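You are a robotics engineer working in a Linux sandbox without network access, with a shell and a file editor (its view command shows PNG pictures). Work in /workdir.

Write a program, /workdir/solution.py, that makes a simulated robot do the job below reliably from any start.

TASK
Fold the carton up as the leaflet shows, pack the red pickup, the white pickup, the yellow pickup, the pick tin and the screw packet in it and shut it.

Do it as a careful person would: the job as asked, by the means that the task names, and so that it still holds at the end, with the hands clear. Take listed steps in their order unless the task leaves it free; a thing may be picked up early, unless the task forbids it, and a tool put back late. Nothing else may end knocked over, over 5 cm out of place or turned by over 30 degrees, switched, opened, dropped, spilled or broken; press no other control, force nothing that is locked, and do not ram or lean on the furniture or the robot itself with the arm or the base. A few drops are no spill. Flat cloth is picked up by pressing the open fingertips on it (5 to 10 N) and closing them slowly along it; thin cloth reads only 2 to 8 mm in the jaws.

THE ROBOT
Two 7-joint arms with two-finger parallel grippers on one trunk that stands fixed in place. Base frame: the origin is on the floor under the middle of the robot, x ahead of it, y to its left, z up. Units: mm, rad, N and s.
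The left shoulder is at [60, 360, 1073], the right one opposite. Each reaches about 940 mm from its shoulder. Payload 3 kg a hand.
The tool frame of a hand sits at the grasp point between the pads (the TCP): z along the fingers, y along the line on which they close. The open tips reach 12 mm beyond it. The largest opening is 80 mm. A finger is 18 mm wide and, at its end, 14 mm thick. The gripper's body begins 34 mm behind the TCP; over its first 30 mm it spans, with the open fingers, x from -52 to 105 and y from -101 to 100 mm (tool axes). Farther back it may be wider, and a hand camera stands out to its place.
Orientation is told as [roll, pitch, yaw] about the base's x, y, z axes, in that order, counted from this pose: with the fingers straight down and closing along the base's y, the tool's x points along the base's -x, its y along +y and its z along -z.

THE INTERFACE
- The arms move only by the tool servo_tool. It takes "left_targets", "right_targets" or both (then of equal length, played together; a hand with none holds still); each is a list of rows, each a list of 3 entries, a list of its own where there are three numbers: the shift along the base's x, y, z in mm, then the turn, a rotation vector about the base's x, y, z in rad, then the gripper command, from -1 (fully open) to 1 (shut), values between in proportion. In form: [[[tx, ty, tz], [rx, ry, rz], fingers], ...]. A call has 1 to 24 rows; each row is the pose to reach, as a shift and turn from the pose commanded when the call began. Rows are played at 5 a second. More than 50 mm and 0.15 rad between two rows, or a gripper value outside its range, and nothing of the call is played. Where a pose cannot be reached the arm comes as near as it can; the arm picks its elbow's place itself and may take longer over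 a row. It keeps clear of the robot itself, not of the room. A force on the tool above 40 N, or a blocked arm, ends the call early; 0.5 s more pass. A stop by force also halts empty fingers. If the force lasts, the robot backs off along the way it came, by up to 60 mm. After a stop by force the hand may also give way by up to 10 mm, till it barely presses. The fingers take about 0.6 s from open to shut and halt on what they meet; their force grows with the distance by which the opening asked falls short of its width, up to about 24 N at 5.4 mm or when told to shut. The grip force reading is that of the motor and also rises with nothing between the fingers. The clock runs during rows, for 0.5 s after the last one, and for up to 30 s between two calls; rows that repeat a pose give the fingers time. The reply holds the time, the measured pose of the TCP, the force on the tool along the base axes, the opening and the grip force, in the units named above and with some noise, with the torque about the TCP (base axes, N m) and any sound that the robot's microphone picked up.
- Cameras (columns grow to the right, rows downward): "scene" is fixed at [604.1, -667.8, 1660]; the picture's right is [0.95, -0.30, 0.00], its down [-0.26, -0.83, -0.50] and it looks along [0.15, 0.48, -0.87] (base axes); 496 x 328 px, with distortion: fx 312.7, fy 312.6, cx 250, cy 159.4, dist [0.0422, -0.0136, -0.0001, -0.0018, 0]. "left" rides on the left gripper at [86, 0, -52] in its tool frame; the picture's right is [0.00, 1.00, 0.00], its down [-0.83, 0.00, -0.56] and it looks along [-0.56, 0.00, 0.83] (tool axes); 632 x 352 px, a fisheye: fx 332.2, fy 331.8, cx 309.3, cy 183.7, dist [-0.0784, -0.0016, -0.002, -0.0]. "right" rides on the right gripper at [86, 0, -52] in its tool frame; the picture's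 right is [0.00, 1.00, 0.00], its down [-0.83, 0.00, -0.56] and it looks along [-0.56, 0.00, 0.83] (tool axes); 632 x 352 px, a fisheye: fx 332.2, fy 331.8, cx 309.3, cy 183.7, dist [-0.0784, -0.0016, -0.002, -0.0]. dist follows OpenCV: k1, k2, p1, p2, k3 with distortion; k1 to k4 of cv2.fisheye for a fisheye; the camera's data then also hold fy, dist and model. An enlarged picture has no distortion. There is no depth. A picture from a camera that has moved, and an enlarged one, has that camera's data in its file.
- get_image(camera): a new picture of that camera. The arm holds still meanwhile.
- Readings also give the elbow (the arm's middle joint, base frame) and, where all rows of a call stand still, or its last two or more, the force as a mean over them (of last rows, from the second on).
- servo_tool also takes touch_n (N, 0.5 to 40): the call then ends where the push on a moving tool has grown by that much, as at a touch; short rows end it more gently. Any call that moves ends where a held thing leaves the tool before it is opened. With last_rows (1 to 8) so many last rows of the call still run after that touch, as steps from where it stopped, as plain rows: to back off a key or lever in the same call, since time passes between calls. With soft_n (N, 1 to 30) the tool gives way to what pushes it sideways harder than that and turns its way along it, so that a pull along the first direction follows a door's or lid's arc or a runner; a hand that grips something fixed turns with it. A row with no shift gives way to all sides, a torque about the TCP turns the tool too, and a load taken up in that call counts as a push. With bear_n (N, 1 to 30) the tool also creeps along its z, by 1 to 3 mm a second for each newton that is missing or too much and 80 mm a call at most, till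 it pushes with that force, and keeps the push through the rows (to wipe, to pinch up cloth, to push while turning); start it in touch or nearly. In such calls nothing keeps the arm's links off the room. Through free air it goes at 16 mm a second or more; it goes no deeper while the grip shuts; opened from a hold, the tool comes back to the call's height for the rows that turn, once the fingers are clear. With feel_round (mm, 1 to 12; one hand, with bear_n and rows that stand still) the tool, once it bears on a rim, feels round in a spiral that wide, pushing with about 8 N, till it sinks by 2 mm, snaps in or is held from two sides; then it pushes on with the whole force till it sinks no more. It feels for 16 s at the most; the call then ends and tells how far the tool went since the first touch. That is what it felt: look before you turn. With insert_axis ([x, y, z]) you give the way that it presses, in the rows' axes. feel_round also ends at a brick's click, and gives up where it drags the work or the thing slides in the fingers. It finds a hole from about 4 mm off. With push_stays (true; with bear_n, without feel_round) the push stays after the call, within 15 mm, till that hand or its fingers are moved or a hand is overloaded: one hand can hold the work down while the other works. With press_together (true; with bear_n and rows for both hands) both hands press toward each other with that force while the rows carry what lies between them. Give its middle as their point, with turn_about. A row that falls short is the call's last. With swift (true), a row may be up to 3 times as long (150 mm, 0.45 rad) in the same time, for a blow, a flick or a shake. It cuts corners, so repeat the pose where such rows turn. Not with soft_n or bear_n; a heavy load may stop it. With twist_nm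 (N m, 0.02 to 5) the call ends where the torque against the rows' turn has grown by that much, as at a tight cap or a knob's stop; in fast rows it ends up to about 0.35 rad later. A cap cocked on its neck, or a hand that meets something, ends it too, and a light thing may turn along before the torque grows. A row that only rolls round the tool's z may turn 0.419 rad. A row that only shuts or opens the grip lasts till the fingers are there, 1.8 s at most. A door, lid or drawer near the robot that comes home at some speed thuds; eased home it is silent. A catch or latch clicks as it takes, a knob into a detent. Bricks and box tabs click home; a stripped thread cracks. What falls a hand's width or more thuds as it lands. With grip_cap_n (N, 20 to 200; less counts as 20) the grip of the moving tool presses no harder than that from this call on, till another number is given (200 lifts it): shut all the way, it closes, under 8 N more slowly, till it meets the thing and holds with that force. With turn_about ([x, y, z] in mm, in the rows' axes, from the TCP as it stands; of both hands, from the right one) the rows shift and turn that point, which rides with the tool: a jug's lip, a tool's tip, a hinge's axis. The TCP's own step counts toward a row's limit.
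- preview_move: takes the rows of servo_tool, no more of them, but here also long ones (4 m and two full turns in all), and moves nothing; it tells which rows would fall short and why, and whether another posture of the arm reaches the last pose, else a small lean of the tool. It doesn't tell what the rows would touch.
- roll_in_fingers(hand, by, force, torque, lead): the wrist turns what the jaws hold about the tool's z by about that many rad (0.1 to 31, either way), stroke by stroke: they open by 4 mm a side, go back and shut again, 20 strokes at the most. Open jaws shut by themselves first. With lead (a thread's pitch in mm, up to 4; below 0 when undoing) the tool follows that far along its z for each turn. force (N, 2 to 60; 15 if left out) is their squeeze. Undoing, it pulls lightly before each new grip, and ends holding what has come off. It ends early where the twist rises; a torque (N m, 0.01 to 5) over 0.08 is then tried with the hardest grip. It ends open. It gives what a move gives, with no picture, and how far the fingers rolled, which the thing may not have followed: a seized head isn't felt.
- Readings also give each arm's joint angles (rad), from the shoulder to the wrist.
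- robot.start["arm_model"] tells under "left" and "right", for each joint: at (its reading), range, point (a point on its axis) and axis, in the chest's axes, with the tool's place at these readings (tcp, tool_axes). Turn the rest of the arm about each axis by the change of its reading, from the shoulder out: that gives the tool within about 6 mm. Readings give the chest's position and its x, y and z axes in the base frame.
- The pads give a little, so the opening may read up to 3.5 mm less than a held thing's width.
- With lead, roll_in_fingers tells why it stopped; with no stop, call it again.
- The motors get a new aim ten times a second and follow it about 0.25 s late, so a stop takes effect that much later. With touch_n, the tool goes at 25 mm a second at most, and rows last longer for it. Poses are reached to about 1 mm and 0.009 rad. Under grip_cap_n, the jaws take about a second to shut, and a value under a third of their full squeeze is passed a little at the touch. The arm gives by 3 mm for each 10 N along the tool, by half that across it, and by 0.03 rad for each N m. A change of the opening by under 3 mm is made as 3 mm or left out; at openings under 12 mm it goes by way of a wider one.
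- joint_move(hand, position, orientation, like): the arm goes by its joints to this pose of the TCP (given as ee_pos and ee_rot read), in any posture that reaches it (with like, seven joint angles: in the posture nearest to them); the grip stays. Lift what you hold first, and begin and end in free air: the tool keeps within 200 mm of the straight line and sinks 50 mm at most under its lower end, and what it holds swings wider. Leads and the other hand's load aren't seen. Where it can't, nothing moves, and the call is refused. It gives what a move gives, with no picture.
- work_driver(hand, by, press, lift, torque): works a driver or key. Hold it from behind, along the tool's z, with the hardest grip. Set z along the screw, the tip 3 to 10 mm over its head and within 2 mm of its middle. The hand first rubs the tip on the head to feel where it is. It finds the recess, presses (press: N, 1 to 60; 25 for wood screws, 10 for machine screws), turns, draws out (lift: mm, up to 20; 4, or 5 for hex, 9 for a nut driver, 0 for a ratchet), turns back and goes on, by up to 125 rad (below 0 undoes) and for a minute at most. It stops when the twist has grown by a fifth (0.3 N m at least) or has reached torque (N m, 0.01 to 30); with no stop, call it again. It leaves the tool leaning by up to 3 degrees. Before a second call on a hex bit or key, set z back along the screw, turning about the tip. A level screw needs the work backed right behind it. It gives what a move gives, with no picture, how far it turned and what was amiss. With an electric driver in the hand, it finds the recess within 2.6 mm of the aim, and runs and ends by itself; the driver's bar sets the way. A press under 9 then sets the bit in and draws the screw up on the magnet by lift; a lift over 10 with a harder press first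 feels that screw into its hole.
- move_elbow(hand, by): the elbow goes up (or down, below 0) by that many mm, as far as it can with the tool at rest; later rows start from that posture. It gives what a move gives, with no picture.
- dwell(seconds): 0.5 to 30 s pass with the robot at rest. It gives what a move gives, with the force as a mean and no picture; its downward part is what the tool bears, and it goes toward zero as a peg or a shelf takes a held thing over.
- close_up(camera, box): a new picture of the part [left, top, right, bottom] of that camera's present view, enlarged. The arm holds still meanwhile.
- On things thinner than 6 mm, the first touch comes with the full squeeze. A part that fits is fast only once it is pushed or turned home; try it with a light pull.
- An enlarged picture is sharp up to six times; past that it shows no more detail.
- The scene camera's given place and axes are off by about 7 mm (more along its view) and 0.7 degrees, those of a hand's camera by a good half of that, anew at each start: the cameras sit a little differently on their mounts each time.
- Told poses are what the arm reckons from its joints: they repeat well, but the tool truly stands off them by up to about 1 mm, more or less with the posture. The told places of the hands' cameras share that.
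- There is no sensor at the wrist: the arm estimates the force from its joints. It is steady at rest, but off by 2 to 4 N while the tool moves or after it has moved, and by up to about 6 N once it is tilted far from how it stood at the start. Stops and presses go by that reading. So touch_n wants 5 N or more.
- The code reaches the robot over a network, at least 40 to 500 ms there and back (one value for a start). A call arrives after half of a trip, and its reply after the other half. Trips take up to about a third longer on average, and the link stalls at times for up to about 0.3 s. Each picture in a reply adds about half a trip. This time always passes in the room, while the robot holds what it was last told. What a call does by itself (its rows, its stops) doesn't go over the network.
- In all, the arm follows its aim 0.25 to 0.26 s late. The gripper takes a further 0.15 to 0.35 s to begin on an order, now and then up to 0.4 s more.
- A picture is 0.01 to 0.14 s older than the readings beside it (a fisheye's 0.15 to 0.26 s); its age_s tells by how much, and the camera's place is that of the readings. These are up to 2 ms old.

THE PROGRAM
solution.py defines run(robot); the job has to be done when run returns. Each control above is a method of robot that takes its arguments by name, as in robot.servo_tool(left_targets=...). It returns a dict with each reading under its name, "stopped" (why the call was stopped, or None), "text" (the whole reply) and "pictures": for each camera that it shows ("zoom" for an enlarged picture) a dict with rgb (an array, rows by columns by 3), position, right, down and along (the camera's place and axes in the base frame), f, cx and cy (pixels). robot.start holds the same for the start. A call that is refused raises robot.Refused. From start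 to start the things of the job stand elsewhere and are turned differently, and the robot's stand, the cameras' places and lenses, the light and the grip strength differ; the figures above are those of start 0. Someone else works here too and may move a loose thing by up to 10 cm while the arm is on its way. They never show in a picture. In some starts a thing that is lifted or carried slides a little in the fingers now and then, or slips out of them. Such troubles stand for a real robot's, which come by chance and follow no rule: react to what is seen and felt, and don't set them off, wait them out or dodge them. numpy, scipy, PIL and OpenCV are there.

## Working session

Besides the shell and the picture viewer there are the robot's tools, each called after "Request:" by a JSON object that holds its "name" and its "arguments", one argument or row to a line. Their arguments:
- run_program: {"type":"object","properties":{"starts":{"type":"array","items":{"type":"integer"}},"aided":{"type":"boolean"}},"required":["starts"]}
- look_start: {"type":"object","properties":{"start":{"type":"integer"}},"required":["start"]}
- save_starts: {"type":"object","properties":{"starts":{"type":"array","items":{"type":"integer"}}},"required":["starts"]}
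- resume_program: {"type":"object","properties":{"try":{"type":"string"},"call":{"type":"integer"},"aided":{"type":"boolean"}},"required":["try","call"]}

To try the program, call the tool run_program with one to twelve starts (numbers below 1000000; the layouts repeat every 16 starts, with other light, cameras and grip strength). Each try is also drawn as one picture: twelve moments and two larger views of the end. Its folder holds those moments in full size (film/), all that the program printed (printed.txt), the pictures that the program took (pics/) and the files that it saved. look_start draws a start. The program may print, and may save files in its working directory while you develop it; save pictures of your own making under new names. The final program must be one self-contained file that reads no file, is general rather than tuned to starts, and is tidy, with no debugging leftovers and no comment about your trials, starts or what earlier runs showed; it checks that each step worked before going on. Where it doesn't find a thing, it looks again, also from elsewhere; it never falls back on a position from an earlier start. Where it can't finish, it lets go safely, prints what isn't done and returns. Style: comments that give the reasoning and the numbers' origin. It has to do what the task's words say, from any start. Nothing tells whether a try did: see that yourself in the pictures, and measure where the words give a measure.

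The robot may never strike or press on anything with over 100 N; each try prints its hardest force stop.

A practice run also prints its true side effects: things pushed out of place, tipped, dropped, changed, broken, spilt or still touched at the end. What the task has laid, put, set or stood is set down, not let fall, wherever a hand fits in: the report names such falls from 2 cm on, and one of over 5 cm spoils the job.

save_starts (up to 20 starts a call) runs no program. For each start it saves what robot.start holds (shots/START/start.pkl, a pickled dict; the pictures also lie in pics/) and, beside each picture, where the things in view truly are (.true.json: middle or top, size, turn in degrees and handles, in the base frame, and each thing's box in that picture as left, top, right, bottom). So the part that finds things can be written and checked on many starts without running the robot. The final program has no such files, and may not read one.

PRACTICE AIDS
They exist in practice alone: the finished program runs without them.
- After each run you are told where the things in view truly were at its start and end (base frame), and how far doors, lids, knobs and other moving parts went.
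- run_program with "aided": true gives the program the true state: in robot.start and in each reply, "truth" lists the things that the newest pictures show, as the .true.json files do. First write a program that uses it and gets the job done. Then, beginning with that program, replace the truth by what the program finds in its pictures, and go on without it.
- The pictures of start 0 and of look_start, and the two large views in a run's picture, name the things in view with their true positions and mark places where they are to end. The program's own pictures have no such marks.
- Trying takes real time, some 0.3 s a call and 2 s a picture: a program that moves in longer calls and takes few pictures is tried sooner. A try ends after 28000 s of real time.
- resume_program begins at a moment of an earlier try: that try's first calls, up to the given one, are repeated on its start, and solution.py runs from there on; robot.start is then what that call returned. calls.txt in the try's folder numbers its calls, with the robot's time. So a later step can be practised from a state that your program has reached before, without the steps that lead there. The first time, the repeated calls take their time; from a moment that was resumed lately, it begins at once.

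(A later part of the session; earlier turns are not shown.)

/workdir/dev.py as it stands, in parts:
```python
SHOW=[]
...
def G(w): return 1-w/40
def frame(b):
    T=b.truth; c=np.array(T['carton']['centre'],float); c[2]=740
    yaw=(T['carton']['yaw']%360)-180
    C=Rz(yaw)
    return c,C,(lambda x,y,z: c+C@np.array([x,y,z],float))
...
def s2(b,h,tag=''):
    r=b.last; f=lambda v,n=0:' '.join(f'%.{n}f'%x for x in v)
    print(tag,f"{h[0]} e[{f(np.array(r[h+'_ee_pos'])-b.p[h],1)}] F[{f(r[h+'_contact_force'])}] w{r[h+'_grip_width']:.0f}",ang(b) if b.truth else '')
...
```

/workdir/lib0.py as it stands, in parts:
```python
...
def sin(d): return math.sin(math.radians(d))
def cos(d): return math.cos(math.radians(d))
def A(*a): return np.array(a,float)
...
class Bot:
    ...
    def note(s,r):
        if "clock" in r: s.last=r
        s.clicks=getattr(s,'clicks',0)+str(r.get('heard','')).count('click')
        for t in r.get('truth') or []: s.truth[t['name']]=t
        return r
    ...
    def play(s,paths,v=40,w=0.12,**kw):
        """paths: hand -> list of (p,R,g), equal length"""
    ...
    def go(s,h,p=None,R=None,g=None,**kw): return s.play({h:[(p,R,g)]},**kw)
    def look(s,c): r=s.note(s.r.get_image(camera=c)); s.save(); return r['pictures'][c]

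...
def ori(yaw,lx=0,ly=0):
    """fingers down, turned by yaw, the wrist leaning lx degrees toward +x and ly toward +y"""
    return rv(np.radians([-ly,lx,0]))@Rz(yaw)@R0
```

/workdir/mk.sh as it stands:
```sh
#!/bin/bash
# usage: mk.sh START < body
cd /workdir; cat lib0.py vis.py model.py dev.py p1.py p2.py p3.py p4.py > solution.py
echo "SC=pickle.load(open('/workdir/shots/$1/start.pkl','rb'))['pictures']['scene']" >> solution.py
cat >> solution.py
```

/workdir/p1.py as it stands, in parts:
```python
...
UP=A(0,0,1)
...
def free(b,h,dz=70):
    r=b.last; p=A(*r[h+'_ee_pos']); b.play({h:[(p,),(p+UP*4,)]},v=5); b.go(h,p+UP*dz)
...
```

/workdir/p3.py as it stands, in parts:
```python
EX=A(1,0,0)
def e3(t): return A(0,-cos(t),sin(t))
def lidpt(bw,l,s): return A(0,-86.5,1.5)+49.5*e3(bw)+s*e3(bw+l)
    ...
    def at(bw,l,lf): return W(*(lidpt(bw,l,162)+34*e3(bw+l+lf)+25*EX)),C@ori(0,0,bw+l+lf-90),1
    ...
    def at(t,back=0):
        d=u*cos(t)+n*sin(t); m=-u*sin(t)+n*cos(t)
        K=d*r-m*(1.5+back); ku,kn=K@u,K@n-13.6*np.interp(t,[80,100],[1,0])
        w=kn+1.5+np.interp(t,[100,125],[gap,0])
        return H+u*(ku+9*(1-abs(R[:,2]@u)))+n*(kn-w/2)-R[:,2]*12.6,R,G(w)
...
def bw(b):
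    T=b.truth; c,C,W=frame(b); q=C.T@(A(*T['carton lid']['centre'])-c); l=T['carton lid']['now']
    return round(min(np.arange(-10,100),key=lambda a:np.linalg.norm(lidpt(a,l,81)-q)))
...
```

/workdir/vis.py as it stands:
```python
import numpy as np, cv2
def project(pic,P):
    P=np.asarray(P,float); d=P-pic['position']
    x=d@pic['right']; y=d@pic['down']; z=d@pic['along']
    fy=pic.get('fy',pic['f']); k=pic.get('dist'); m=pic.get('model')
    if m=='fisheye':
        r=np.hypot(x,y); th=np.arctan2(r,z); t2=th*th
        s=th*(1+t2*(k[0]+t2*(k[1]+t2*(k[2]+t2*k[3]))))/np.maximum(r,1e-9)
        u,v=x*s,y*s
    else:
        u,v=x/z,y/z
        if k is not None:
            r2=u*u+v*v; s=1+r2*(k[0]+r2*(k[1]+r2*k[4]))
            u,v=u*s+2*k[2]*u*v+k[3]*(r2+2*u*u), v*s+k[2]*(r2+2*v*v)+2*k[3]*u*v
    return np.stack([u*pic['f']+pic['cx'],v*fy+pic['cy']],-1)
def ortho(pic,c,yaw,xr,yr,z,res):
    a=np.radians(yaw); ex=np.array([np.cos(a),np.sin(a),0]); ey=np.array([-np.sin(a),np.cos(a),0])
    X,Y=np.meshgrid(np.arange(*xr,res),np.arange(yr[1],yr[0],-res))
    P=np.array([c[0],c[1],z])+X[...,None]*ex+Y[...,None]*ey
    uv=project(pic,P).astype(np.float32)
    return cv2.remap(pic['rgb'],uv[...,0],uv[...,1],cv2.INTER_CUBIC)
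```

```bash
cd /workdir; cat p3.py; cat p4.py
```

```text
EX=A(1,0,0)
def e3(t): return A(0,-cos(t),sin(t))
def lidpt(bw,l,s): return A(0,-86.5,1.5)+49.5*e3(bw)+s*e3(bw+l)
def tool(z,y): return np.array([np.cross(y,z),y,z]).T
def clamp(b,x=-20,F=24):
    c,C,W=frame(b); R=C@ori(0); p=W(x,83.5,7.9+12.6)
    b.go(L,A(*p[:2],max(b.p[L][2],810)),R,G(30)); b.go(L,p+UP*6,v=15); b.go(L,g=G(13)); b.go(L,p-UP*F*.6,v=2); b.go(L,g=1); s2(b,L,'clamp')
def drag(b,to):
    c,C,W=frame(b); R=C@ori(0,-5); q=A(-50,83.5,27)
    b.go(L,W(*q)+UP*45,R,G(30)); b.go(L,W(*q),v=15); b.go(L,g=1)
    b.go(L,A(*to,740)+q,ori(0,-5),v=15); s2(b,L,'dragged'); b.go(L,g=G(30)); b.go(L,b.p[L]+A(25,0,3),ori(0,-15)); b.go(L,g=1)
def tilter(b):
    c,C,W=frame(b); p0,R0_=b.p[L],b.R[L]; E=W(0,88,0); X=C[:,0]
    return lambda a:(E+rv(-X*math.radians(a))@(p0-E),rv(-X*math.radians(a))@R0_,1)
def take_flap(b):
    c,C,W=frame(b); tilt=tilter(b)
    R=C@ori(0,0,-60); p=W(25,-310,124)
    b.go(Rt,p+A(0,-70,60),R,-1)
    b.play({L:[tilt(a) for a in(5,10,15,20)]},w=.04)
    b.go(Rt,p+A(0,-70,0)); b.go(Rt,p,v=15); b.go(Rt,g=1); s2(b,Rt,'grip')
    def at(bw,l,lf): return W(*(lidpt(bw,l,162)+34*e3(bw+l+lf)+25*EX)),C@ori(0,0,bw+l+lf-90),1
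    k0=(8,8,24); b.play({L:[tilt(0)],Rt:[at(*k0)]},v=8,w=.04); s2(b,Rt,'flat')
    for k in ((3,3,90),(3,3,104)): b.play({Rt:[at(*x) for x in np.linspace(k0,k,7)]},v=15); k0=k; s2(b,Rt,f'{k} BW{bw(b)}')
    b.note(b.r.dwell(seconds=3))
    b.play({Rt:[at(*x) for x in np.linspace(k0,(0,2,56),7)]},v=15)
    b.go(Rt,g=G(20)); b.go(Rt,b.p[Rt]-b.R[Rt][:,2]*50); s2(b,Rt,'rest')
def fork(b,h,H,u,n,R,r,t0,t1,gap=12,hold=3):
    """finger A folds the panel about the hinge through H (fingertip level) from u toward n; finger B backs the other panel"""
    def at(t,back=0):
        d=u*cos(t)+n*sin(t); m=-u*sin(t)+n*cos(t)
        K=d*r-m*(1.5+back); ku,kn=K@u,K@n-13.6*np.interp(t,[80,100],[1,0])
        w=kn+1.5+np.interp(t,[100,125],[gap,0])
        return H+u*(ku+9*(1-abs(R[:,2]@u)))+n*(kn-w/2)-R[:,2]*12.6,R,G(w)
    p,_,g=at(t0,6); b.go(h,p-R[:,2]*60,R,g); b.go(h,p,v=20)
    b.play({h:[at(t) for t in np.linspace(t0,125,9)]},v=6); s2(b,h,'125')
    b.play({h:[at(t) for t in np.linspace(125,t1,5)[1:]]},v=4)
    b.note(b.r.dwell(seconds=hold)); s2(b,h,'dw')
    b.play({h:[at(t) for t in np.linspace(t1,80,7)[1:]]},v=8); b.go(h,b.p[h]-R[:,2]*60); s2(b,h,'rest')
def bw(b):
    T=b.truth; c,C,W=frame(b); q=C.T@(A(*T['carton lid']['centre'])-c); l=T['carton lid']['now']
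    return round(min(np.arange(-10,100),key=lambda a:np.linalg.norm(lidpt(a,l,81)-q)))
def lid_up(b):
    c,C,W=frame(b); tilt=tilter(b); R=C@ori(90,0,-45); o=R@A(-9,0,12.6)
    at=lambda y,z:(W(20,y,z)-o,R,1)
    b.go(Rt,*at(-360,110)); b.go(Rt,*at(-360,60))
    b.play({L:[tilt(a) for a in(5,10,15,20)]},w=.04); b.go(Rt,*at(-266,85),v=20); s2(b,Rt,'under')
    b.play({L:[tilt(0)],Rt:[at(-252,100)]},v=8,w=.04); s2(b,Rt,f'flat BW{bw(b)}')
def back_up(b):
    c,C,W=frame(b); R=C@ori(90,0,-45); o=R@A(-9,0,12.6)
    at=lambda q:(W(*q+20*EX)-o,R,1)
    for k in((35,8),(55,8),(75,10),(88,14)):
        b.go(Rt,*at(lidpt(*k,145)-1.5*e3(sum(k)+90)),v=12); s2(b,Rt,f'{k} BW{bw(b)}')
    b.note(b.r.dwell(seconds=3)); b.look('scene')
    b.play({Rt:[at(lidpt(*k,145)) for k in((85,10),(65,5),(45,3),(28,3))]},v=20); s2(b,Rt,f'rest BW{bw(b)}')
    b.go(Rt,b.p[Rt]-R[:,2]*50)
def press(b,F=26):
    c,C,W=frame(b); p=W(-10,83.5,7.9+12.6)
    b.go(L,g=G(20)); b.go(L,p+UP*8,C@ori(0),v=5); b.go(L,g=G(13)); b.go(L,p-UP*F*.6,v=2); b.go(L,g=1); s2(b,L,'clamp')
def lid_frame(b):
    c,C,W=frame(b); a=bw(b); l=b.truth['carton lid']['now']; t=a+l
    return C,t,C@e3(t),C@e3(t+90),(lambda x,s:W(*(lidpt(a,l,s)+x*EX)))
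def wing(b,sg):
    C,t,e,n,P=lid_frame(b); u=sg*C[:,0]; H=P(sg*82,131); h=Rt
    def at(a,r=33): return H+(u*cos(a)+n*sin(a))*r+e*12.6,C@ori(90-sg*(90-a),0,t-90)
    p,R=at(0); b.go(h,p+e*70,R,G(60)); b.go(h,p,v=20); b.go(h,g=1); s2(b,h,'grip'); sq(b,h)
    b.play({h:[at(a) for a in np.linspace(0,130,14)]},w=.1); b.note(b.r.dwell(seconds=2)); s2(b,h,f'130 BW{bw(b)}')
    b.play({h:[at(a) for a in np.linspace(130,72,7)]},w=.1); b.go(h,g=G(20)); b.go(h,b.p[h]+e*60); s2(b,h,f'rest BW{bw(b)}')
def wing2(b,sg,F=158):
    c,C,W=frame(b); u=sg*C[:,0]; h=Rt; a0=bw(b); t0=a0+b.truth['carton lid']['now']
    def at(a,t,back=0):
        r=np.interp(a,[70,120],[35,30])
        PA=r*A(cos(a),sin(a))+(1.5+back)*A(sin(a),-cos(a)); PB=A(min(-20,PA[0]),-1.5)
        d=PA-PB; w=np.linalg.norm(d); al=math.degrees(math.atan2(*d))
        M=(PA+PB)/2+9*A(cos(al),-sin(al)); a1=a0+(t-t0)*.6
        return W(*(lidpt(a1,t-a1,143)+sg*82*EX))+u*M[0]+C@e3(t+90)*M[1],C@ori(90+sg*(90-al),0,t-90),G(w)
    p,R,g=at(60,t0-8,4); b.go(h,p-R[:,2]*50,R,g); b.go(h,p,v=20); t=t0+25
    b.go(h,*at(60,t,4),v=15); s2(b,h,f'pre BW{bw(b)}')
    for k in((60,90),(90,120),(120,F)): b.play({h:[at(a,t) for a in np.linspace(*k,5)[1:]]},v=5); s2(b,h,f'{k[1]}')
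    b.note(b.r.dwell(seconds=3))
    b.play({h:[at(130,t),at(110,t),at(85,t,3),at(85,t0,3)]},v=12); b.go(h,b.p[h]-b.R[h][:,2]*50); s2(b,h,f'rest BW{bw(b)}')
def slide(b,to,yaw=0):
    """left hand (pinching) moves the tray"""
    c,C,W=frame(b); q=C.T@(b.p[L]-c); Q=C.T@b.R[L]
    b.truth['carton']={**b.truth['carton'],'centre':[*to,741],'yaw':yaw+180}
    b.go(L,A(*to,740)+Rz(yaw)@q,Rz(yaw)@Q,v=15,w=.05); s2(b,L,'slid')
def twist(b,sg,c,C,T,sag=6,be=25,F=110):
    h=Rt; Q=C@Rx(-T); E=c+C@A(0,88,0); e=Q@e3(-sag); n=Q@e3(90-sag); u=sg*C[:,0]
    H=E+Q@(lidpt(-sag,0,0)+A(sg*82,-88,0))
    def at(a):
        d=u*cos(a)+n*sin(a); z=-(e*cos(be)+d*sin(be)); x=-sg*(d*cos(be)-e*sin(be))
        return H+e*135+d*33,np.array([x,np.cross(z,x),z]).T
    p,R=at(0); b.go(h,p-R[:,2]*50+UP*30,R,G(70)); b.go(h,p,v=20); b.go(h,g=1); s2(b,h,'grip'); sq(b,h)
    for k in((0,60),(60,90),(90,F)): b.play({h:[at(a) for a in np.linspace(*k,5)[1:]]},w=.1); s2(b,h,f'{k[1]}')
    b.note(b.r.dwell(seconds=2)); b.look('scene')
    b.play({h:[at(a) for a in np.linspace(F,58,5)]},w=.1); b.go(h,g=G(30)); b.go(h,b.p[h]-b.R[h][:,2]*60); s2(b,h,f'rest'); sq(b,h)
def crush(b,h,H,u,Lf,R0_,f0,f1,hold=3):
    """flat fingertip on the panel's edge, along its arc"""
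    def at(a,pre):
        R=rv(np.cross(UP,u)*math.radians(np.interp(a,[55,115],[30,0])))@R0_
        return H+UP*1.5+(Lf-pre)*d2(u,a)+UP*np.interp(a,[90,160,178],[0,1.5,2])+d2(u,a-90)*np.interp(a,[120,160],[2,0])-R[:,2]*12.6,R
    p,R=at(f0,-6); b.go(h,p+UP*60,R,1); b.go(h,p,v=20); b.go(h,*at(f0,2),v=2); s2(b,h,'on')
    for k in((f0,90),(90,120),(120,f1)): b.play({h:[at(a,np.interp(a,[f0,f0+12,110,140],[2,5,5,2])) for a in np.linspace(*k,6)[1:]]},v=4); s2(b,h,f'{k[1]}')
    b.note(b.r.dwell(seconds=hold)); s2(b,h,'dw')
    b.play({h:[at(a,0) for a in np.linspace(f1,125,4)[1:]]+[(at(125,0)[0]+UP*15,)]},v=6); b.go(h,b.p[h]+UP*50); s2(b,h,'rest')
def repinch(b,q=A(-50,83.5,44),lean=-10):
    c,C,W=frame(b); b.go(L,g=G(30)); b.go(L,W(*q),C@ori(0,lean),v=10); b.go(L,g=1); s2(b,L,'pinch')
def steady(b,F=10):
    c,C,W=frame(b); R=C@ori(-90,0,28); p=W(-10,88,52.5)-R@A(-3,0,12.6)
    b.go(L,g=G(30)); b.go(L,b.p[L]+UP*45); b.go(L,p+UP*30,R,-1); b.go(L,p+UP*5,v=15); b.go(L,p-UP*F*.6,v=2); s2(b,L,'steady')
def shut(b):
    c,C,W=frame(b); tell=lambda k:s2(b,Rt,f'{k} BW{bw(b)}')
    def at(a,l,s=140,yaw=90,lean=None):
        R=C@ori(yaw,0,lean or np.interp(a+l,[100,150],[-45,-30])); n=C@e3(a+l+90)
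        return W(*lidpt(a,l,s))-n*1.5-corner(R,n),R,1
    p,R,g=at(28,3); b.go(Rt,p-R[:,2]*50,R,g)
    b.play({Rt:[at(*k) for k in((28,3),(35,8),(55,8),(75,10),(88,14),(90,28),(90,40))]},v=10); tell('50')
    free(b,L,5); b.go(L,W(0,150,90),C@ori(-90,0,35),-1); tell('left off')
    b.play({Rt:[at(*k) for k in((90,48),(89,58))]},v=5); tell('33')
    b.play({Rt:[at(*k) for k in((86,66,120,60,-25),(85,71,95,30,-20),(84,74,72,0,-15))]},v=8); tell('slid')
def tuck(b,depth=66):
    c,C,W=frame(b); tell=lambda k:s2(b,Rt,f'{k} BW{bw(b)}')
    def at(phi,w,lean,a=84,s=66):
        R=C@ori(0,0,-lean); n=C@e3(270-phi)
        return W(*lidpt(a,180-a-phi,s))-n*1.5-R@A(0,w/2,12.6),R,G(w)
    b.play({Rt:[at(22,w,22) for w in(0,20,40,60,78)]},v=6); tell('open')
    b.play({Rt:[at(20,78,32)]},w=.04); b.play({Rt:[at(18,71,32)]},v=3); tell('fork'); b.look(L)
    R=C@ori(-90,0,35); edge=lambda y,z:(W(0,y,z)-R@A(-9,0,12.6),R,-1)
    b.go(L,*edge(112,87),v=20)
    for k in((95,85),(80,74),(70,66),(depth,65)): b.go(L,*edge(*k),v=3); s2(b,L,f'{k} BW{bw(b)}')
    b.look(L)
    b.play({Rt:[at(14.5,71,32)],L:[edge(depth+1,65)]},v=1.5); tell('14.5')
    b.play({Rt:[at(11.5,71,32)],L:[edge(depth+8,65)]},v=1.5); tell('11.5')
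    b.go(L,*edge(100,70),v=4); b.go(L,*edge(140,85)); b.look(L); tell('left off')
    for phi in(6,1,-2,-5): b.play({Rt:[at(phi,71,32,86)]},v=2); tell(phi)
    b.go(Rt,b.p[Rt]+A(0,-4,8),v=2); tell('ease'); b.go(Rt,b.p[Rt]+A(0,-10,60),v=10); tell('off')
    for i in range(2): b.note(b.r.dwell(seconds=20)); b.look(L); tell('wait')
ITEMS={'pick tin':(47,16,(25,-50)),'screw packet':(36,16,(-38,-48)),'red pickup':(20,17,(42,20)),'white pickup':(20,17,(0,20)),'yellow pickup':(20,17,(-42,20))}
def pack(b,n):
    w,hgt,slot=ITEMS[n]; h=L; T=b.truth[n]; p=A(*T['centre'][:2],749+6+12.6); yaw=T['yaw']%180-180 if n!='pick tin' else -90
    r=np.linalg.norm((p-SH[L])[:2])
    if r>800:
        d=A(-sin(yaw),cos(yaw),0); R=ori(yaw-90,*(-d[:2]*28)); at=lambda k,z:(A(*p[:2],749+z)+d*k-corner(R,-UP,30),R,G(30))
        b.go(h,*at(26,70)); b.go(h,*at(26,3),v=15); b.go(h,*at(26-(r-790)-12,3),v=5); b.go(h,b.p[h]+d*5+UP*60); b.look(L); print(n,T['centre'],'->',b.truth[n]['centre'],b.truth[n]['yaw'],b.truth[n]['tilt'])
        T=b.truth[n]; p=A(*T['centre'][:2],749+6+12.6); yaw=T['yaw']%180-180
    R=ori(yaw); b.go(h,p+UP*62,R,G(w+20)); b.go(h,p,v=15); b.go(h,g=1); b.go(h,p+UP*2); f0=b.note(b.r.dwell(seconds=1))['left_contact_force']
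    b.go(h,p+UP*62,v=15); f1=b.note(b.r.dwell(seconds=1))['left_contact_force']; print(n,'w',b.last['left_grip_width'],f0,f1)
    c,C,W=frame(b); q=W(*slot,3+6+12.6); lean=np.interp(np.linalg.norm((q-SH[L])[:2]),[800,830],[0,14]); R=C@ori(-90,0,lean); q=q+UP*(1+lean*.35)
    b.go(h,q+UP*66,R,v=30); b.go(h,q+UP*8,v=15); b.go(h,q,v=3); s2(b,h,'down'); b.go(h,g=G(w+7)); b.go(h,q+UP*66,v=15); b.look(L)
    print('   at',(C.T@(A(*b.truth[n]['centre'])-frame(b)[0])).round(),b.truth[n]['yaw'],b.truth[n]['tilt'])
```

```bash
cd /workdir; cat mont.py; ls runs/055*; ls runs/055*/pics | tail -5; ls v; cat coll.py; cat kin.py; tail -5 runs/055*/calls.txt
```

```text
import sys,glob,numpy as np,cv2
from PIL import Image
def mont(files,cols=3,out='v/a.png',scale=1):
    ims=[np.array(Image.open(f).convert('RGB')) for f in files]
    H=max(i.shape[0] for i in ims); W=max(i.shape[1] for i in ims)
    o=[]
    for f,i in zip(files,ims):
        z=np.zeros((H,W,3),np.uint8); z[:i.shape[0],:i.shape[1]]=i; cv2.putText(z,f.split('/')[-1][:-4],(4,14),0,.5,(255,0,0),1); o.append(z)
    cols=min(cols,len(o))
    while len(o)%cols: o.append(o[0]*0)
    m=np.vstack([np.hstack(o[i:i+cols]) for i in range(0,len(o),cols)])
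    if scale!=1: m=cv2.resize(m,None,fx=scale,fy=scale,interpolation=cv2.INTER_AREA)
    Image.fromarray(m).save(out)
if __name__=='__main__':
    run=sys.argv[1] if len(sys.argv)>1 and sys.argv[1]!='-' else sorted(glob.glob('runs/*'))[-1]
    if not run.startswith('runs'): run=glob.glob(f'runs/{int(run):03d}_*')[0]
    pat=sys.argv[2] if len(sys.argv)>2 else '*'
    fs=[f for f in sorted(glob.glob(f'{run}/pics/{pat}.png')) if '/000_' not in f]
    if len(sys.argv)>3: fs=eval('fs['+sys.argv[3]+']')
    print(run,len(fs)); mont(fs,cols=int(sys.argv[4]) if len(sys.argv)>4 else (2 if len(fs)<5 else 3),scale=float(sys.argv[5]) if len(sys.argv)>5 else (1 if len(fs)<5 else .8))
calls.txt
film
film.png
pics
printed.txt
solution.py
state.pkl
353_left.png
367_left.json
367_left.png
368_scene.json
368_scene.png
a.png
all0.png
all1.png
b.png
from kin import *
def grid(xs,ys,zs,r): return [(x,y,z,r) for x in xs for y in ys for z in zs]
def hand_spheres(w):
    S=grid((-7,7),np.linspace(-88,88,12),(-46,-64,-82,-100),12)
    for s in(-1,1): S+=[(0,s*(w/2+7),4,10),(0,s*(w/2+14),-12,10),(0,s*(w/2+17),-27,11)]
    S+=[(93,0,-63,19),(70,0,-75,9),(50,0,-83,9)]+grid((-41,),(-7,7),(-53,-71),13)+[(0,0,-125,44),(0,68,-130,26),(0,-75,-118,12),(0,0,-160,46),(0,0,-210,50),(0,0,-245,50)]
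    return np.array(S,float)
def spheres(K,q,w):
    x,R,P,Ax=K.fk(q); S=hand_spheres(w); out=[np.c_[x+S[:,:3]@R.T,S[:,3]]]
    wr,el,sh=P[4],P[3],P[0]; a5=Ax[4]*np.sign(Ax[4]@(wr-el)); a6=Ax[5]
    ex=[np.r_[wr,56],np.r_[wr+a6*60,50]]
    for t in np.linspace(0,1,8): ex.append(np.r_[wr-a5*(40+260*t)+a6*(70*max(0,1-t*1.4)),42+20*min(1,t*1.4)])
    for t in np.linspace(0,1,6): ex.append(np.r_[el+(sh-el)*t,75])
    return np.vstack(out+[np.array(ex)])
def clear(ql,wl,qr,wr):
    a=spheres(KL,ql,wl); b=spheres(KR,qr,wr)
    D=np.linalg.norm(a[:,None,:3]-b[None,:,:3],axis=2)-a[:,None,3]-b[None,:,3]
    i,j=np.unravel_index(D.argmin(),D.shape); nh=len(hand_spheres(0))
    nm=lambda i:'body' if i<96 else 'finger' if i<102 else 'cam' if i<105 else 'box' if i<109 else 'wrist' if i<nh+2 else 'arm'
    return round(D.min()),nm(i),nm(j)
def ikp(K,p,R):
    """start from a posture aimed at the target, elbow up"""
    sh=K.pt[0]; az=math.atan2(p[1]-sh[1],p[0]-sh[0]); best=None
    for q7 in (0,-2.5,1.5):
        q=np.array([az*K.ax[0][2],.7,0,1.5,0,.9,q7]); q,e=K.ik(p,R,q)
        if best is None or e<best[1]-.5: best=(q,e)
    return best
def check(pl,Rl,wl,pr,Rr,wr,tag=''):
    ql,el=ikp(KL,pl,Rl); qr,er=ikp(KR,pr,Rr)
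    print(tag,'errL %.0f errR %.0f'%(el,er),'q4 %.2f %.2f q7 %.2f %.2f'%(ql[3],qr[3],ql[6],qr[6]),clear(ql,wl,qr,wr))
import pickle, numpy as np, math
from lib0 import *
class Kin:
    def __init__(s,m,chest=(0,0,1073)):
        s.q0=np.array(m['at']); s.rng=np.array(m['range']); s.pt=np.array(m['point'])+chest; a=np.array(m['axis']); s.ax=a/np.linalg.norm(a,axis=1)[:,None]
        s.tcp=np.array(m['tcp'])+chest; s.Rt=np.array(m['tool_axes']).T
        s.K=[np.array([[0,-a[2],a[1]],[a[2],0,-a[0]],[-a[1],a[0],0]]) for a in s.ax]
    def fk(s,q):
        R=np.eye(3); t=np.zeros(3); P=[];A=[]
        for i in range(7):
            P.append(R@s.pt[i]+t); A.append(R@s.ax[i]); d=q[i]-s.q0[i]
            Q=np.eye(3)+math.sin(d)*s.K[i]+(1-math.cos(d))*s.K[i]@s.K[i]
            t=t+R@(s.pt[i]-Q@s.pt[i]); R=R@Q
        return R@s.tcp+t,R@s.Rt,np.array(P),np.array(A)
    def ik(s,p,R,q=None,n=80):
        q=s.q0.copy() if q is None else np.array(q,float)
        for _ in range(n):
            x,Q,P,A=s.fk(q); E=R@Q.T
            e=np.r_[p-x,300*Rot.from_matrix(E).as_rotvec()]
            if np.linalg.norm(e)<.3: break
            J=np.vstack([np.cross(A,x-P).T,300*A.T])
            dq=J.T@np.linalg.solve(J@J.T+100*np.eye(6),e); dq*=min(1,.3/np.abs(dq).max())
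            q=np.clip(q+dq,s.rng[:,0]+.02,s.rng[:,1]-.02)
        return q,np.linalg.norm(e)
d=pickle.load(open('/workdir/shots/0/start.pkl','rb'))
KL=Kin(d['arm_model']['left']); KR=Kin(d['arm_model']['right'])
if __name__=='__main__':
    for tilt in (0,15,30,45,60):
        out=[]
        for az in (-45,):
          dv=np.array([math.cos(math.radians(az)),math.sin(math.radians(az)),0])
          R=Rz(az)@Ry(-tilt)@R0
          best=0;q=None
          for r in range(700,1000,10):
            q,e=KL.ik(np.array([60,360,755.])+r*dv,R,q)
            if e<1: best=r; qq=q
          print(tilt,best,qq.round(2))
303 600.2 s servo_tool
304 601.5 s servo_tool
305 603.3 s servo_tool
306 603.5 s get_image
307 603.8 s get_image
```

View /workdir/runs/055_start15/film.png

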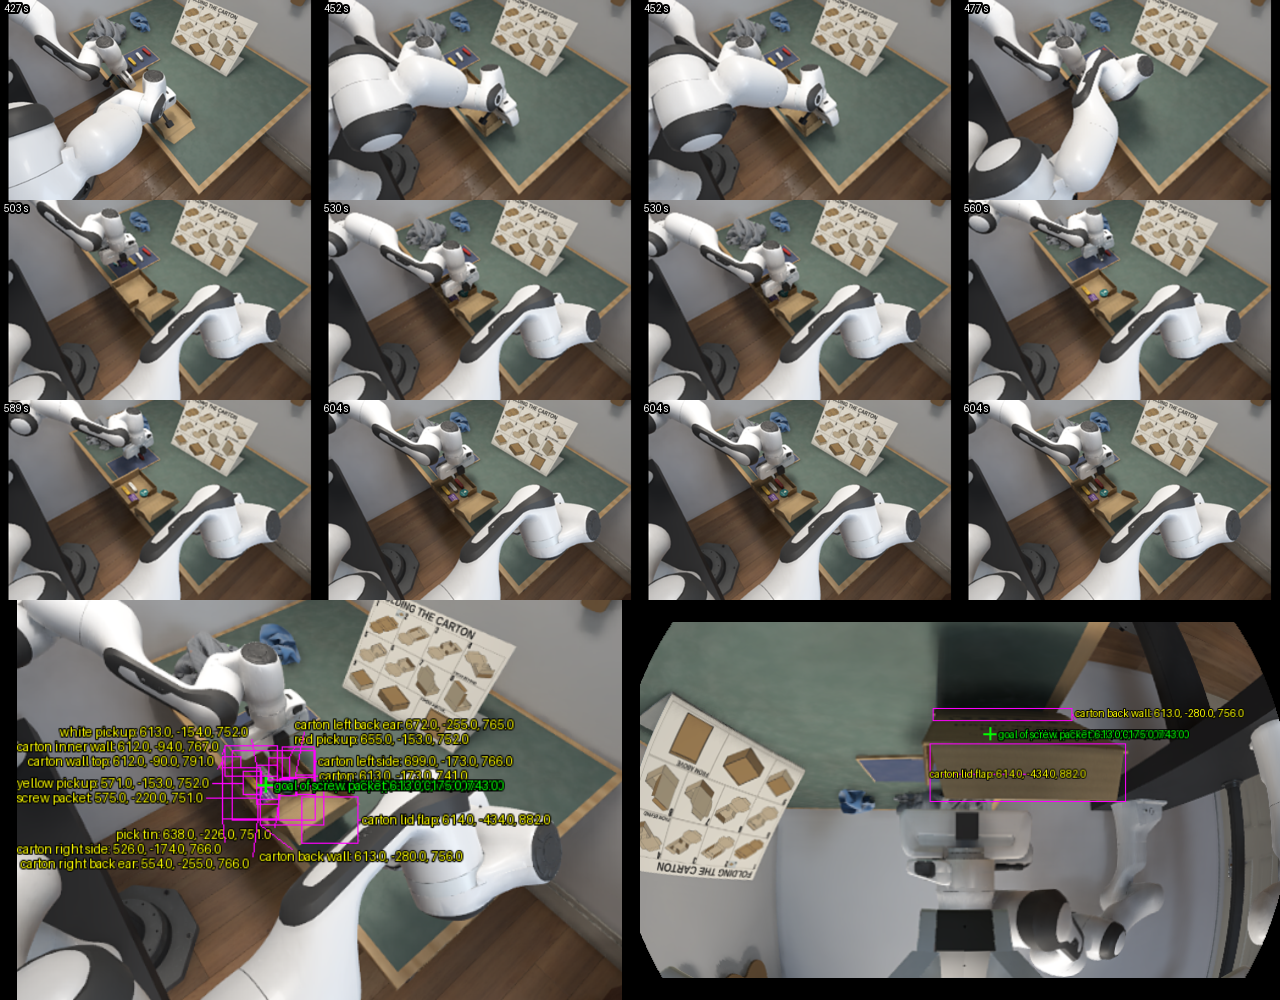

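```bash
cd /workdir; cat runs/054*/printed.txt | tail -60; tail -12 runs/055*/solution.py; tail -12 runs/054*/solution.py
```

```text
state from 049_start15
grip r e[-1.2 1.1 -0.1] F[-0 -1 1] w3 LLW=90 LF=15 RLW=90 | 650 -191 769 y-180 t18
flat r e[-0.7 1.0 -0.4] F[0 2 3] w3 LLW=90 L=9 LF=22 RLW=90 | 650 -197 742 y-180 t0
(3, 3, 90) BW2 r e[-0.6 0.1 0.7] F[0 -2 1] w3 LLW=90 L=5 LF=88 RLW=90 | 650 -196 742 y-180 t0
(3, 3, 104) BW2 r e[-0.7 -0.3 0.0] F[-2 -2 -2] w3 LLW=90 L=5 LF=103 RLW=90 | 650 -196 742 y-180 t0
rest r e[-1.3 0.6 -1.2] F[3 -1 -1] w20 LLW=90 LF=56 RLW=90 | 650 -196 742 y-180 t0
under r e[-0.7 -0.5 -0.0] F[-1 -3 2] w0 LLW=90 LF=74 RLW=90 | 650 -191 770 y-180 t19
flat BW24 r e[-0.8 -0.1 -0.7] F[1 -2 -1] w0 LLW=90 L=13 LF=58 RLW=90 | 650 -197 744 y-180 t1
(35, 8) BW33 r e[-1.4 -0.1 -0.0] F[-1 0 0] w0 LLW=90 L=12 LF=58 RLW=90 | 650 -197 744 y-180 t2
(55, 8) BW52 r e[-0.7 0.3 -0.2] F[-1 -1 -1] w0 LLW=90 L=13 LF=57 RLW=90 | 650 -197 744 y-180 t1
(75, 10) BW73 r e[-0.9 0.7 -0.9] F[0 -1 1] w0 LLW=90 L=12 LF=57 RLW=90 | 650 -196 743 y-180 t1
(88, 14) BW90 r e[-1.5 0.2 -0.4] F[1 -1 1] w0 LLW=90 L=11 LF=57 RLW=90 | 650 -196 742 y-180 t0
rest BW35 r e[-1.1 0.8 0.0] F[-0 1 1] w0 LLW=90 LF=57 RLW=90 | 650 -197 741 y-180 t0
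steady l e[0.7 -0.1 4.4] F[0 3 9] w80 LLW=90 LF=57 RLW=90 | 650 -197 741 y-180 t0
50 BW91 r e[-1.3 -0.1 -0.8] F[-1 -1 1] w0 LLW=90 L=39 LF=57 RLW=90 | 650 -197 743 y-180 t1
left off BW90 r e[-0.9 -0.2 0.3] F[-1 1 2] w0 LLW=90 L=35 LF=57 RLW=90 | 650 -186 741 y180 t0
33 BW91 r e[-1.0 0.5 0.2] F[-2 -0 3] w0 LLW=90 L=51 LF=57 RLW=90 | 650 -179 741 y-180 t0
slid BW91 r e[-1.0 0.2 0.7] F[-1 1 3] w0 LLW=90 L=56 LF=57 RLW=90 | 652 -179 741 y180 t0
open BW90 r e[-0.8 0.6 0.2] F[-0 1 2] w78 LLW=90 L=58 LF=57 RLW=90 | 653 -158 741 y179 t0
fork BW91 r e[-0.9 -0.4 0.4] F[0 -2 2] w71 LLW=90 L=58 LF=57 RLW=90 | 653 -158 741 y179 t0
(95, 85) BW91 l e[0.6 0.3 -0.3] F[2 2 -1] w80 LLW=90 L=58 LF=57 RLW=90 | 653 -158 741 y179 t0
(80, 74) BW91 l e[1.2 0.6 0.4] F[2 3 2] w80 LLW=90 L=57 LF=72 RLW=90 | 653 -158 741 y179 t0
(70, 66) BW89 l e[1.3 1.6 1.9] F[1 8 2] w80 LLW=90 L=59 LF=87 RLW=90 | 654 -158 741 y179 t0
(66, 65) BW86 l e[2.0 2.9 2.2] F[1 11 4] w80 LLW=90 L=62 LF=88 RLW=90 | 654 -158 741 y179 t0
14.5 BW87 r e[-0.2 -4.1 4.1] F[-3 -9 10] w71 LLW=90 L=62 LF=87 RLW=90 | 654 -158 741 y179 t0
11.5 BW91 r e[0.2 -1.5 6.7] F[-3 -6 15] w72 LLW=90 L=59 LF=85 RLW=90 | 654 -158 741 y179 t0
left off BW91 r e[-0.9 0.4 -0.1] F[-1 -2 2] w71 LLW=90 L=69 LF=46 RLW=90 | 654 -158 741 y180 t0
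6 BW91 r e[-0.7 0.6 0.3] F[-1 -2 5] w71 LLW=90 L=78 LF=46 RLW=90 | 654 -158 741 y179 t0
1 BW91 r e[-0.7 0.2 0.6] F[-1 0 9] w71 LLW=90 L=85 LF=46 RLW=90 | 654 -158 741 y179 t0
-2 BW91 r e[-0.5 0.2 3.4] F[-3 -0 14] w72 LLW=90 L=86 LF=42 RLW=90 | 654 -158 741 y179 t0
-5 BW91 r e[-0.3 0.3 5.8] F[-5 -1 19] w72 LLW=90 L=86 LF=36 RLW=90 | 654 -158 741 y179 t0
ease BW88 r e[-0.6 0.1 -0.1] F[0 0 3] w71 LLW=90 L=88 LF=42 RLW=90 | 654 -159 741 y179 t0
off BW70 r e[-0.9 0.4 -0.6] F[-2 -1 -0] w71 LLW=90 L=58 LF=42 RLW=90 | 654 -158 741 y179 t0
wait BW70 r e[-1.0 0.4 -0.4] F[-1 -1 0] w71 LLW=90 L=58 LF=42 RLW=90 | 654 -158 741 y179 t0
wait BW70 r e[-1.0 0.4 -0.4] F[-1 -1 0] w71 LLW=90 L=58 LF=42 RLW=90 | 654 -158 741 y179 t0
    R=ori(yaw); b.go(h,p+UP*62,R,G(w+20)); b.go(h,p,v=15); b.go(h,g=1); b.go(h,p+UP*2); f0=b.note(b.r.dwell(seconds=1))['left_contact_force']
    b.go(h,p+UP*62,v=15); f1=b.note(b.r.dwell(seconds=1))['left_contact_force']; print(n,'w',b.last['left_grip_width'],f0,f1)
    c,C,W=frame(b); q=W(*slot,3+6+12.6); lean=np.interp(np.linalg.norm((q-SH[L])[:2]),[800,830],[0,14]); R=C@ori(-90,0,lean); q=q+UP*(1+lean*.35)
    b.go(h,q+UP*66,R,v=30); b.go(h,q+UP*8,v=15); b.go(h,q,v=3); s2(b,h,'down'); b.go(h,g=G(w+7)); b.go(h,q+UP*66,v=15); b.look(L)
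    print('   at',(C.T@(A(*b.truth[n]['centre'])-frame(b)[0])).round(),b.truth[n]['yaw'],b.truth[n]['tilt'])
SC=pickle.load(open('/workdir/shots/15/start.pkl','rb'))['pictures']['scene']
def run(robot):
    b=Bot(robot); SHOW[:]=['RLW','LLW','LF','L']
    b.go(Rt,b.p[Rt]+A(0,-60,100))
    slide(b,(615,-174)); b.go(L,g=G(30)); b.go(L,b.p[L]+UP*70); b.look(L)
    for n in('screw packet','pick tin','yellow pickup','white pickup','red pickup'): pack(b,n)
    b.look('scene')
    for k in((95,85),(80,74),(70,66),(depth,65)): b.go(L,*edge(*k),v=3); s2(b,L,f'{k} BW{bw(b)}')
    b.look(L)
    b.play({Rt:[at(14.5,71,32)],L:[edge(depth+1,65)]},v=1.5); tell('14.5')
    b.play({Rt:[at(11.5,71,32)],L:[edge(depth+8,65)]},v=1.5); tell('11.5')
    b.go(L,*edge(100,70),v=4); b.go(L,*edge(140,85)); b.look(L); tell('left off')
    for phi in(6,1,-2,-5): b.play({Rt:[at(phi,71,32,86)]},v=2); tell(phi)
    b.go(Rt,b.p[Rt]+A(0,-4,8),v=2); tell('ease'); b.go(Rt,b.p[Rt]+A(0,-10,60),v=10); tell('off')
    for i in range(2): b.note(b.r.dwell(seconds=20)); b.look(L); tell('wait')
SC=pickle.load(open('/workdir/shots/15/start.pkl','rb'))['pictures']['scene']
def run(robot):
    b=Bot(robot); SHOW[:]=['RLW','LLW','LF','L']
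    take_flap(b); lid_up(b); back_up(b); steady(b); shut(b); tuck(b); b.look('scene')
```

```bash
cd /workdir; cat > p5.py <<'E'
def on_lid(W,C,a,l,s,x,yaw,lean,w=76):
    """the +y finger's tip on the lid's outer face"""
    R=C@ori(yaw,0,lean); n=C@e3(a+l+90)
    P=np.array([R@A(i,w/2+j,12.6) for i in(-9,9) for j in(0,13.6)]); o=P.mean(0); o=o+n*((P@n).max()-o@n)
    return W(*(lidpt(a,l,s)+x*EX))-n*1.5-o,R,G(w)
def steady2(b,F=10):
    c,C,W=frame(b); R=C@ori(-90,0,28); p=W(0,88,52.5)-R@A(-3,0,12.6)
    b.go(L,p+UP*35,R,-1); b.go(L,p+UP*5,v=15); b.go(L,p-UP*F*.6,v=2); s2(b,L,'steady')
def shut2(b):
    c,C,W=frame(b); tell=lambda k:s2(b,Rt,f'{k} BW{bw(b)}'); at=lambda *k:on_lid(W,C,*k)
    p,R,g=at(26,3,142,-45,90,-48); b.go(Rt,p-R[:,2]*50,R,g); b.go(Rt,p,v=20)
    b.play({Rt:[at(a,l,142,-45,90,n) for a,l,n in((35,4,-48),(50,10,-45),(65,22,-45),(76,36,-38),(82,50,-32))]},v=10); tell('48')
    free(b,L,5); b.go(L,W(0,150,90),C@ori(-90,0,20),-1); tell('left off')
    b.play({Rt:[at(83,l,142,-45,90,-28) for l in(58,66,73)]},v=5); tell('24')
    b.play({Rt:[at(84,74,142-70*t,-45*(1-t),90*(1-t),-28+6*t) for t in np.linspace(0,1,7)]},v=8); tell('slid')
    b.play({Rt:[at(85,73,72,0,0,-35)]},v=4,w=.04); tell('fork'); b.look(L)
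    return c,C,W
def tuck2(b,c,C,W):
    tell=lambda k:s2(b,Rt,f'{k} BW{bw(b)}'); at=lambda phi,lean=-35:on_lid(W,C,85,95-phi,72,0,0,lean)
    R=C@ori(-90,0,20)
    def edge(phi,lf,r,pre):
        q=lidpt(85,95-phi,162)+r*e3(180-phi+lf)-1.5*e3(270-phi+lf)-A(0,pre,0)
        return W(*q)-R@A(-9,0,12.6),R,-1
    b.go(L,*edge(22,56,32,-20),v=20); b.go(L,*edge(22,56,32,0),v=5); s2(b,L,'at')
    for k in((72,2),(88,4),(103,6)): b.go(L,*edge(22,k[0],32,k[1]),v=3); s2(b,L,f'{k} BW{bw(b)}')
    b.look(L)
    for phi,lf,r in((17,101,33),(13,98,24),(10,92,17)):
        b.play({Rt:[at(phi-1.5)],L:[edge(phi,lf,r,6)]},v=2); tell(phi); s2(b,L)
    b.look(L)
    b.go(L,b.p[L]+C@A(0,25,4),v=3); b.go(L,b.p[L]+C@A(0,50,20)); b.look(L); tell('left off')
    for phi,lean in((4,-30),(-1,-26),(-4,-25),(-7,-25)): b.play({Rt:[at(phi,lean)]},v=2); tell(phi)
    b.go(Rt,b.p[Rt]+A(0,-5,10),v=2); tell('ease'); b.go(Rt,b.p[Rt]+A(0,-10,60),v=10); tell('off')
    for i in range(2): b.note(b.r.dwell(seconds=20)); b.look(L); tell('wait')
E
sed -i 's/p4.py >/p4.py p5.py >/' mk.sh
./mk.sh 15 <<'E'
def run(robot):
    b=Bot(robot); SHOW[:]=['RLW','LLW','LF','L']
    steady2(b); tuck2(b,*shut2(b)); b.look('scene')
E
python3 dry.py 55 307 | head
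```

```text
dry ok 38 calls 49 s
```

Request:
{"name": "resume_program", "arguments": {
  "try": "055_start15",
  "call": 307,
  "aided": true
}}

```text
start 15: the program crashed; ended at 633 s after 13 calls; force stops 1, the hardest at 44 N; side effects: px box lid is still touched; picture: runs/056_start15/film.png
truly, at the start (base frame, mm): carton middle [699.0, -320.0, 741.0], turned 163.0 degrees; red pickup middle [829.0, 22.0, 758.0], turned -86.0 degrees; carton inside top [699.0, -321.0, 743.0], turned 163.0 degrees; white pickup middle [771.0, 15.0, 758.0], turned -95.0 degrees; yellow pickup middle [713.0, 7.0, 758.0], turned -88.0 degrees; pick tin middle [640.0, 54.0, 757.0], turned -80.0 degrees; screw packet middle [639.0, -26.0, 757.0], turned -96.0 degrees; grey t-shirt middle [715.0, 306.0, 781.0], its own corners (two of the hem, then the upper outer ends) [[579.0, 350.0, 742.0], [715.0, 324.0, 741.0], [629.0, 229.0, 743.0], [645.0, 384.0, 741.0]], the middle of its top edge [854.0, 297.0, 749.0], 13% lying open; packing board middle [724.0, 13.0, 744.0], turned -90.0 degrees; carton right back ear middle [560.0, -393.0, 741.0], turned to 0.0 degrees (shut 90.0, open 0.0); carton right side middle [593.0, -287.0, 741.0], turned to 0.0 degrees (shut 90.0, open 0.0); carton right lid wing middle [538.0, -501.0, 741.0], turned to 0.0 degrees (shut 90.0, open 0.0); carton right front ear middle [626.0, -179.0, 741.0], turned to -0.0 degrees (shut 90.0, open 0.0); carton back wall middle [666.0, -426.0, 741.0], turned to -0.0 degrees (shut 90.0, open 0.0); carton inner wall middle [748.0, -160.0, 741.0], turned to 0.0 degrees (shut 90.0, open 0.0); carton lid middle [635.0, -527.0, 741.0], turned to -0.0 degrees (shut 90.0, open 0.0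)
truly, at the end (base frame, mm): carton middle [589.0, -224.0, 741.0], turned 161.0 degrees; red pickup middle [636.0, -218.0, 752.0], turned -109.0 degrees; carton inside top [589.0, -226.0, 743.0], turned 161.0 degrees; white pickup middle [597.0, -204.0, 752.0], turned -109.0 degrees; yellow pickup middle [557.0, -191.0, 752.0], turned -109.0 degrees; pick tin middle [596.0, -281.0, 751.0], turned -99.0 degrees; screw packet middle [538.0, -257.0, 751.0], turned -109.0 degrees; carton lid middle [588.0, -229.0, 793.0], turned to 88.2 degrees (shut 90.0, open 0.0); carton left lid wing middle [666.0, -252.0, 774.0], turned to 89.7 degrees (shut 90.0, open 0.0); carton left side middle [671.0, -252.0, 766.0], turned to 91.1 degrees (shut 90.0, open 0.0); carton left back ear middle [618.0, -322.0, 765.0], turned to 90.4 degrees (shut 90.0, open 0.0); carton back wall middle [561.0, -307.0, 766.0], turned to 89.9 degrees (shut 90.0, open 0.0); carton wall top middle [616.0, -145.0, 791.0], turned to 86.6 degrees (shut 90.0, open 0.0); carton inner wall middle [615.0, -149.0, 767.0], turned to 92.6 degrees (shut 90.0, open 0.0); carton lid flap middle [620.0, -134.0, 791.0], turned to 15.4 degrees (shut 90.0, open 0.0); carton front wall middle [617.0, -142.0, 766.0], turned to 89.4 degrees (shut 90.0, open 0.0)
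truly, parts that move: carton right back ear turns from 90 (shut) to 0 (open) degrees: 0 at the start, 0 to 92.8 on the way, 92.8 at the end; carton right side turns from 90 (shut) to 0 (open) degrees: 0 at the start, 0 to 90.2 on the way, 90 at the end; carton right lid wing turns from 90 (shut) to 0 (open) degrees: 0 at the start, 0 to 90.4 on the way, 90.4 at the end; carton right front ear turns from 90 (shut) to 0 (open) degrees: -0 at the start, -0 to 89.6 on the way, 89.6 at the end; carton back wall turns from 90 (shut) to 0 (open) degrees: -0 at the start, -0 to 89.9 on the way, 89.9 at the end; carton inner wall turns from 90 (shut) to 0 (open) degrees: 0 at the start, 0 to 93.4 on the way, 92.6 at the end; carton lid turns from 90 (shut) to 0 (open) degrees: -0 at the start, -1 to 89.6 on the way, 88.2 at the end; carton lid flap turns from 90 (shut) to 0 (open) degrees: 57.4 at the start, 15.4 to 57.4 on the way, 15.4 at the end
state from 055_start15
steady l e[1.0 0.2 4.0] F[-2 2 9] w80 LLW=90 LF=57 RLW=90 | 613 -173 741 y-180 t0
48 BW91 r e[-0.6 0.7 -0.1] F[-0 -3 1] w76 LLW=90 L=39 LF=57 RLW=90 | 613 -173 742 y-180 t0
left off BW91 r e[-0.6 0.4 -0.4] F[-0 -2 2] w76 LLW=90 L=39 LF=57 RLW=90 | 613 -173 741 y-180 t0
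24 BW91 r e[-0.5 0.5 -0.6] F[-1 -2 2] w76 LLW=90 L=64 LF=57 RLW=90 | 613 -174 741 y-180 t0
slid BW88 r e[2.8 1.0 7.8] F[5 9 19] w74 LLW=90 L=90 LF=31 RLW=90 | 588 -223 741 y161 t0
   stopped: stopped in row 6 (right hand): the force on the tool passed its limit at 44 N (the readings are from after the stop); the commanded pose is now the measured one
force
```

```bash
cd /workdir; cat > p5.py <<'E'
def on_lid(W,C,a,l,s,x,yaw,lean,w=76):
    """the +y finger's tip on the lid's outer face"""
    R=C@ori(yaw,0,lean); n=C@e3(a+l+90)
    P=np.array([R@A(i,w/2+j,12.6) for i in(-9,9) for j in(0,13.6)]); o=P.mean(0); o=o+n*((P@n).max()-o@n)
    return W(*(lidpt(a,l,s)+x*EX))-n*1.5-o,R,G(w)
def astride(W,C,phi,gap=0,zr=38,w=76):
    """rear finger behind the back wall at height zr, front finger on the lid at elevation phi"""
    lam=phi+math.degrees(math.asin((1.5-(1.5+gap)*sin(phi)+(51-zr)*cos(phi))/w)); R=C@ori(0,0,-lam)
    return W(0,-88-gap,zr)-R@A(0,-w/2,12.6),R,G(w)
def steady2(b,F=10):
    c,C,W=frame(b); R=C@ori(-90,0,28); p=W(0,88,52.5)-R@A(-3,0,12.6)
    b.go(L,p+UP*35,R,-1); b.go(L,p+UP*5,v=15); b.go(L,p-UP*F*.6,v=2); s2(b,L,'steady')
def shut2(b):
    c,C,W=frame(b); tell=lambda k:s2(b,Rt,f'{k} BW{bw(b)}'); at=lambda *k:on_lid(W,C,*k)
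    p,R,g=at(26,3,142,-45,90,-48); b.go(Rt,p-R[:,2]*50,R,g); b.go(Rt,p,v=20)
    b.play({Rt:[at(a,l,142,-45,90,-48) for a,l in((35,4),(50,8),(65,10),(78,14),(88,22))]},v=12); tell('70')
    b.play({Rt:[at(88,22+4*t,142,-45*(1-t),90*(1-t),-48) for t in np.linspace(0,1,7)]},v=12); tell('turned')
    b.play({Rt:[at(89,26+14*t,142-72*t,0,0,-48-3*t) for t in np.linspace(0,1,5)]},v=8); tell('slid')
    b.play({Rt:[astride(W,C,47,6,42)]},v=4,w=.04); tell('47')
    free(b,L,5); b.go(L,W(0,150,90),C@ori(-90,0,20),-1); tell('left off')
    b.play({Rt:[astride(W,C,*k) for k in((40,5,41),(32,4,40),(26,2,39),(22,1,38))]},v=3,w=.04); tell('fork'); b.look(L)
    return c,C,W
def tuck2(b,c,C,W):
    tell=lambda k:s2(b,Rt,f'{k} BW{bw(b)}'); at=lambda phi,gap=1:astride(W,C,phi,gap)
    R=C@ori(-90,0,20)
    def edge(phi,lf,r,pre):
        q=lidpt(88,92-phi,162)+r*e3(180-phi+lf)-1.5*e3(270-phi+lf)-A(0,pre,0)
        return W(*q)-R@A(-9,0,12.6),R,-1
    b.go(L,*edge(22,56,32,-20),v=20); b.go(L,*edge(22,56,32,0),v=5); s2(b,L,'at')
    for k in((72,2),(88,4),(103,6)): b.go(L,*edge(22,k[0],32,k[1]),v=3); s2(b,L,f'{k} BW{bw(b)}')
    b.look(L)
    for phi,lf,r in((17,101,33),(13,98,24),(10,92,17)):
        b.play({Rt:[at(phi-1.5)],L:[edge(phi,lf,r,6)]},v=2,w=.03); tell(phi); s2(b,L)
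    b.look(L)
    b.go(L,b.p[L]+C@A(0,25,4),v=3); b.go(L,b.p[L]+C@A(0,50,20)); b.look(L); tell('left off')
    for phi in(4,-1,-4,-7): b.play({Rt:[at(phi)]},v=2,w=.03); tell(phi)
    b.go(Rt,b.p[Rt]+A(0,-5,10),v=2); tell('ease'); b.go(Rt,b.p[Rt]+A(0,-10,60),v=10); tell('off')
    for i in range(2): b.note(b.r.dwell(seconds=20)); b.look(L); tell('wait')
E
./mk.sh 15 <<'E'
def run(robot):
    b=Bot(robot); SHOW[:]=['RLW','LLW','LF','L']
    steady2(b); tuck2(b,*shut2(b)); b.look('scene')
E
python3 dry.py 55 307 | head
```

```text
dry ok 38 calls 49 scall 21: clearance (34, 'box', 'body') L[613. -95. 814.] R[ 613. -233.  806.]
call 22: clearance (29, 'box', 'body') L[613. -93. 812.] R[ 613. -231.  804.]
call 23: clearance (26, 'box', 'body') L[613. -91. 811.] R[ 613. -230.  802.]
call 25: clearance (28, 'box', 'body') L[613. -66. 815.] R[ 613. -230.  802.]
```

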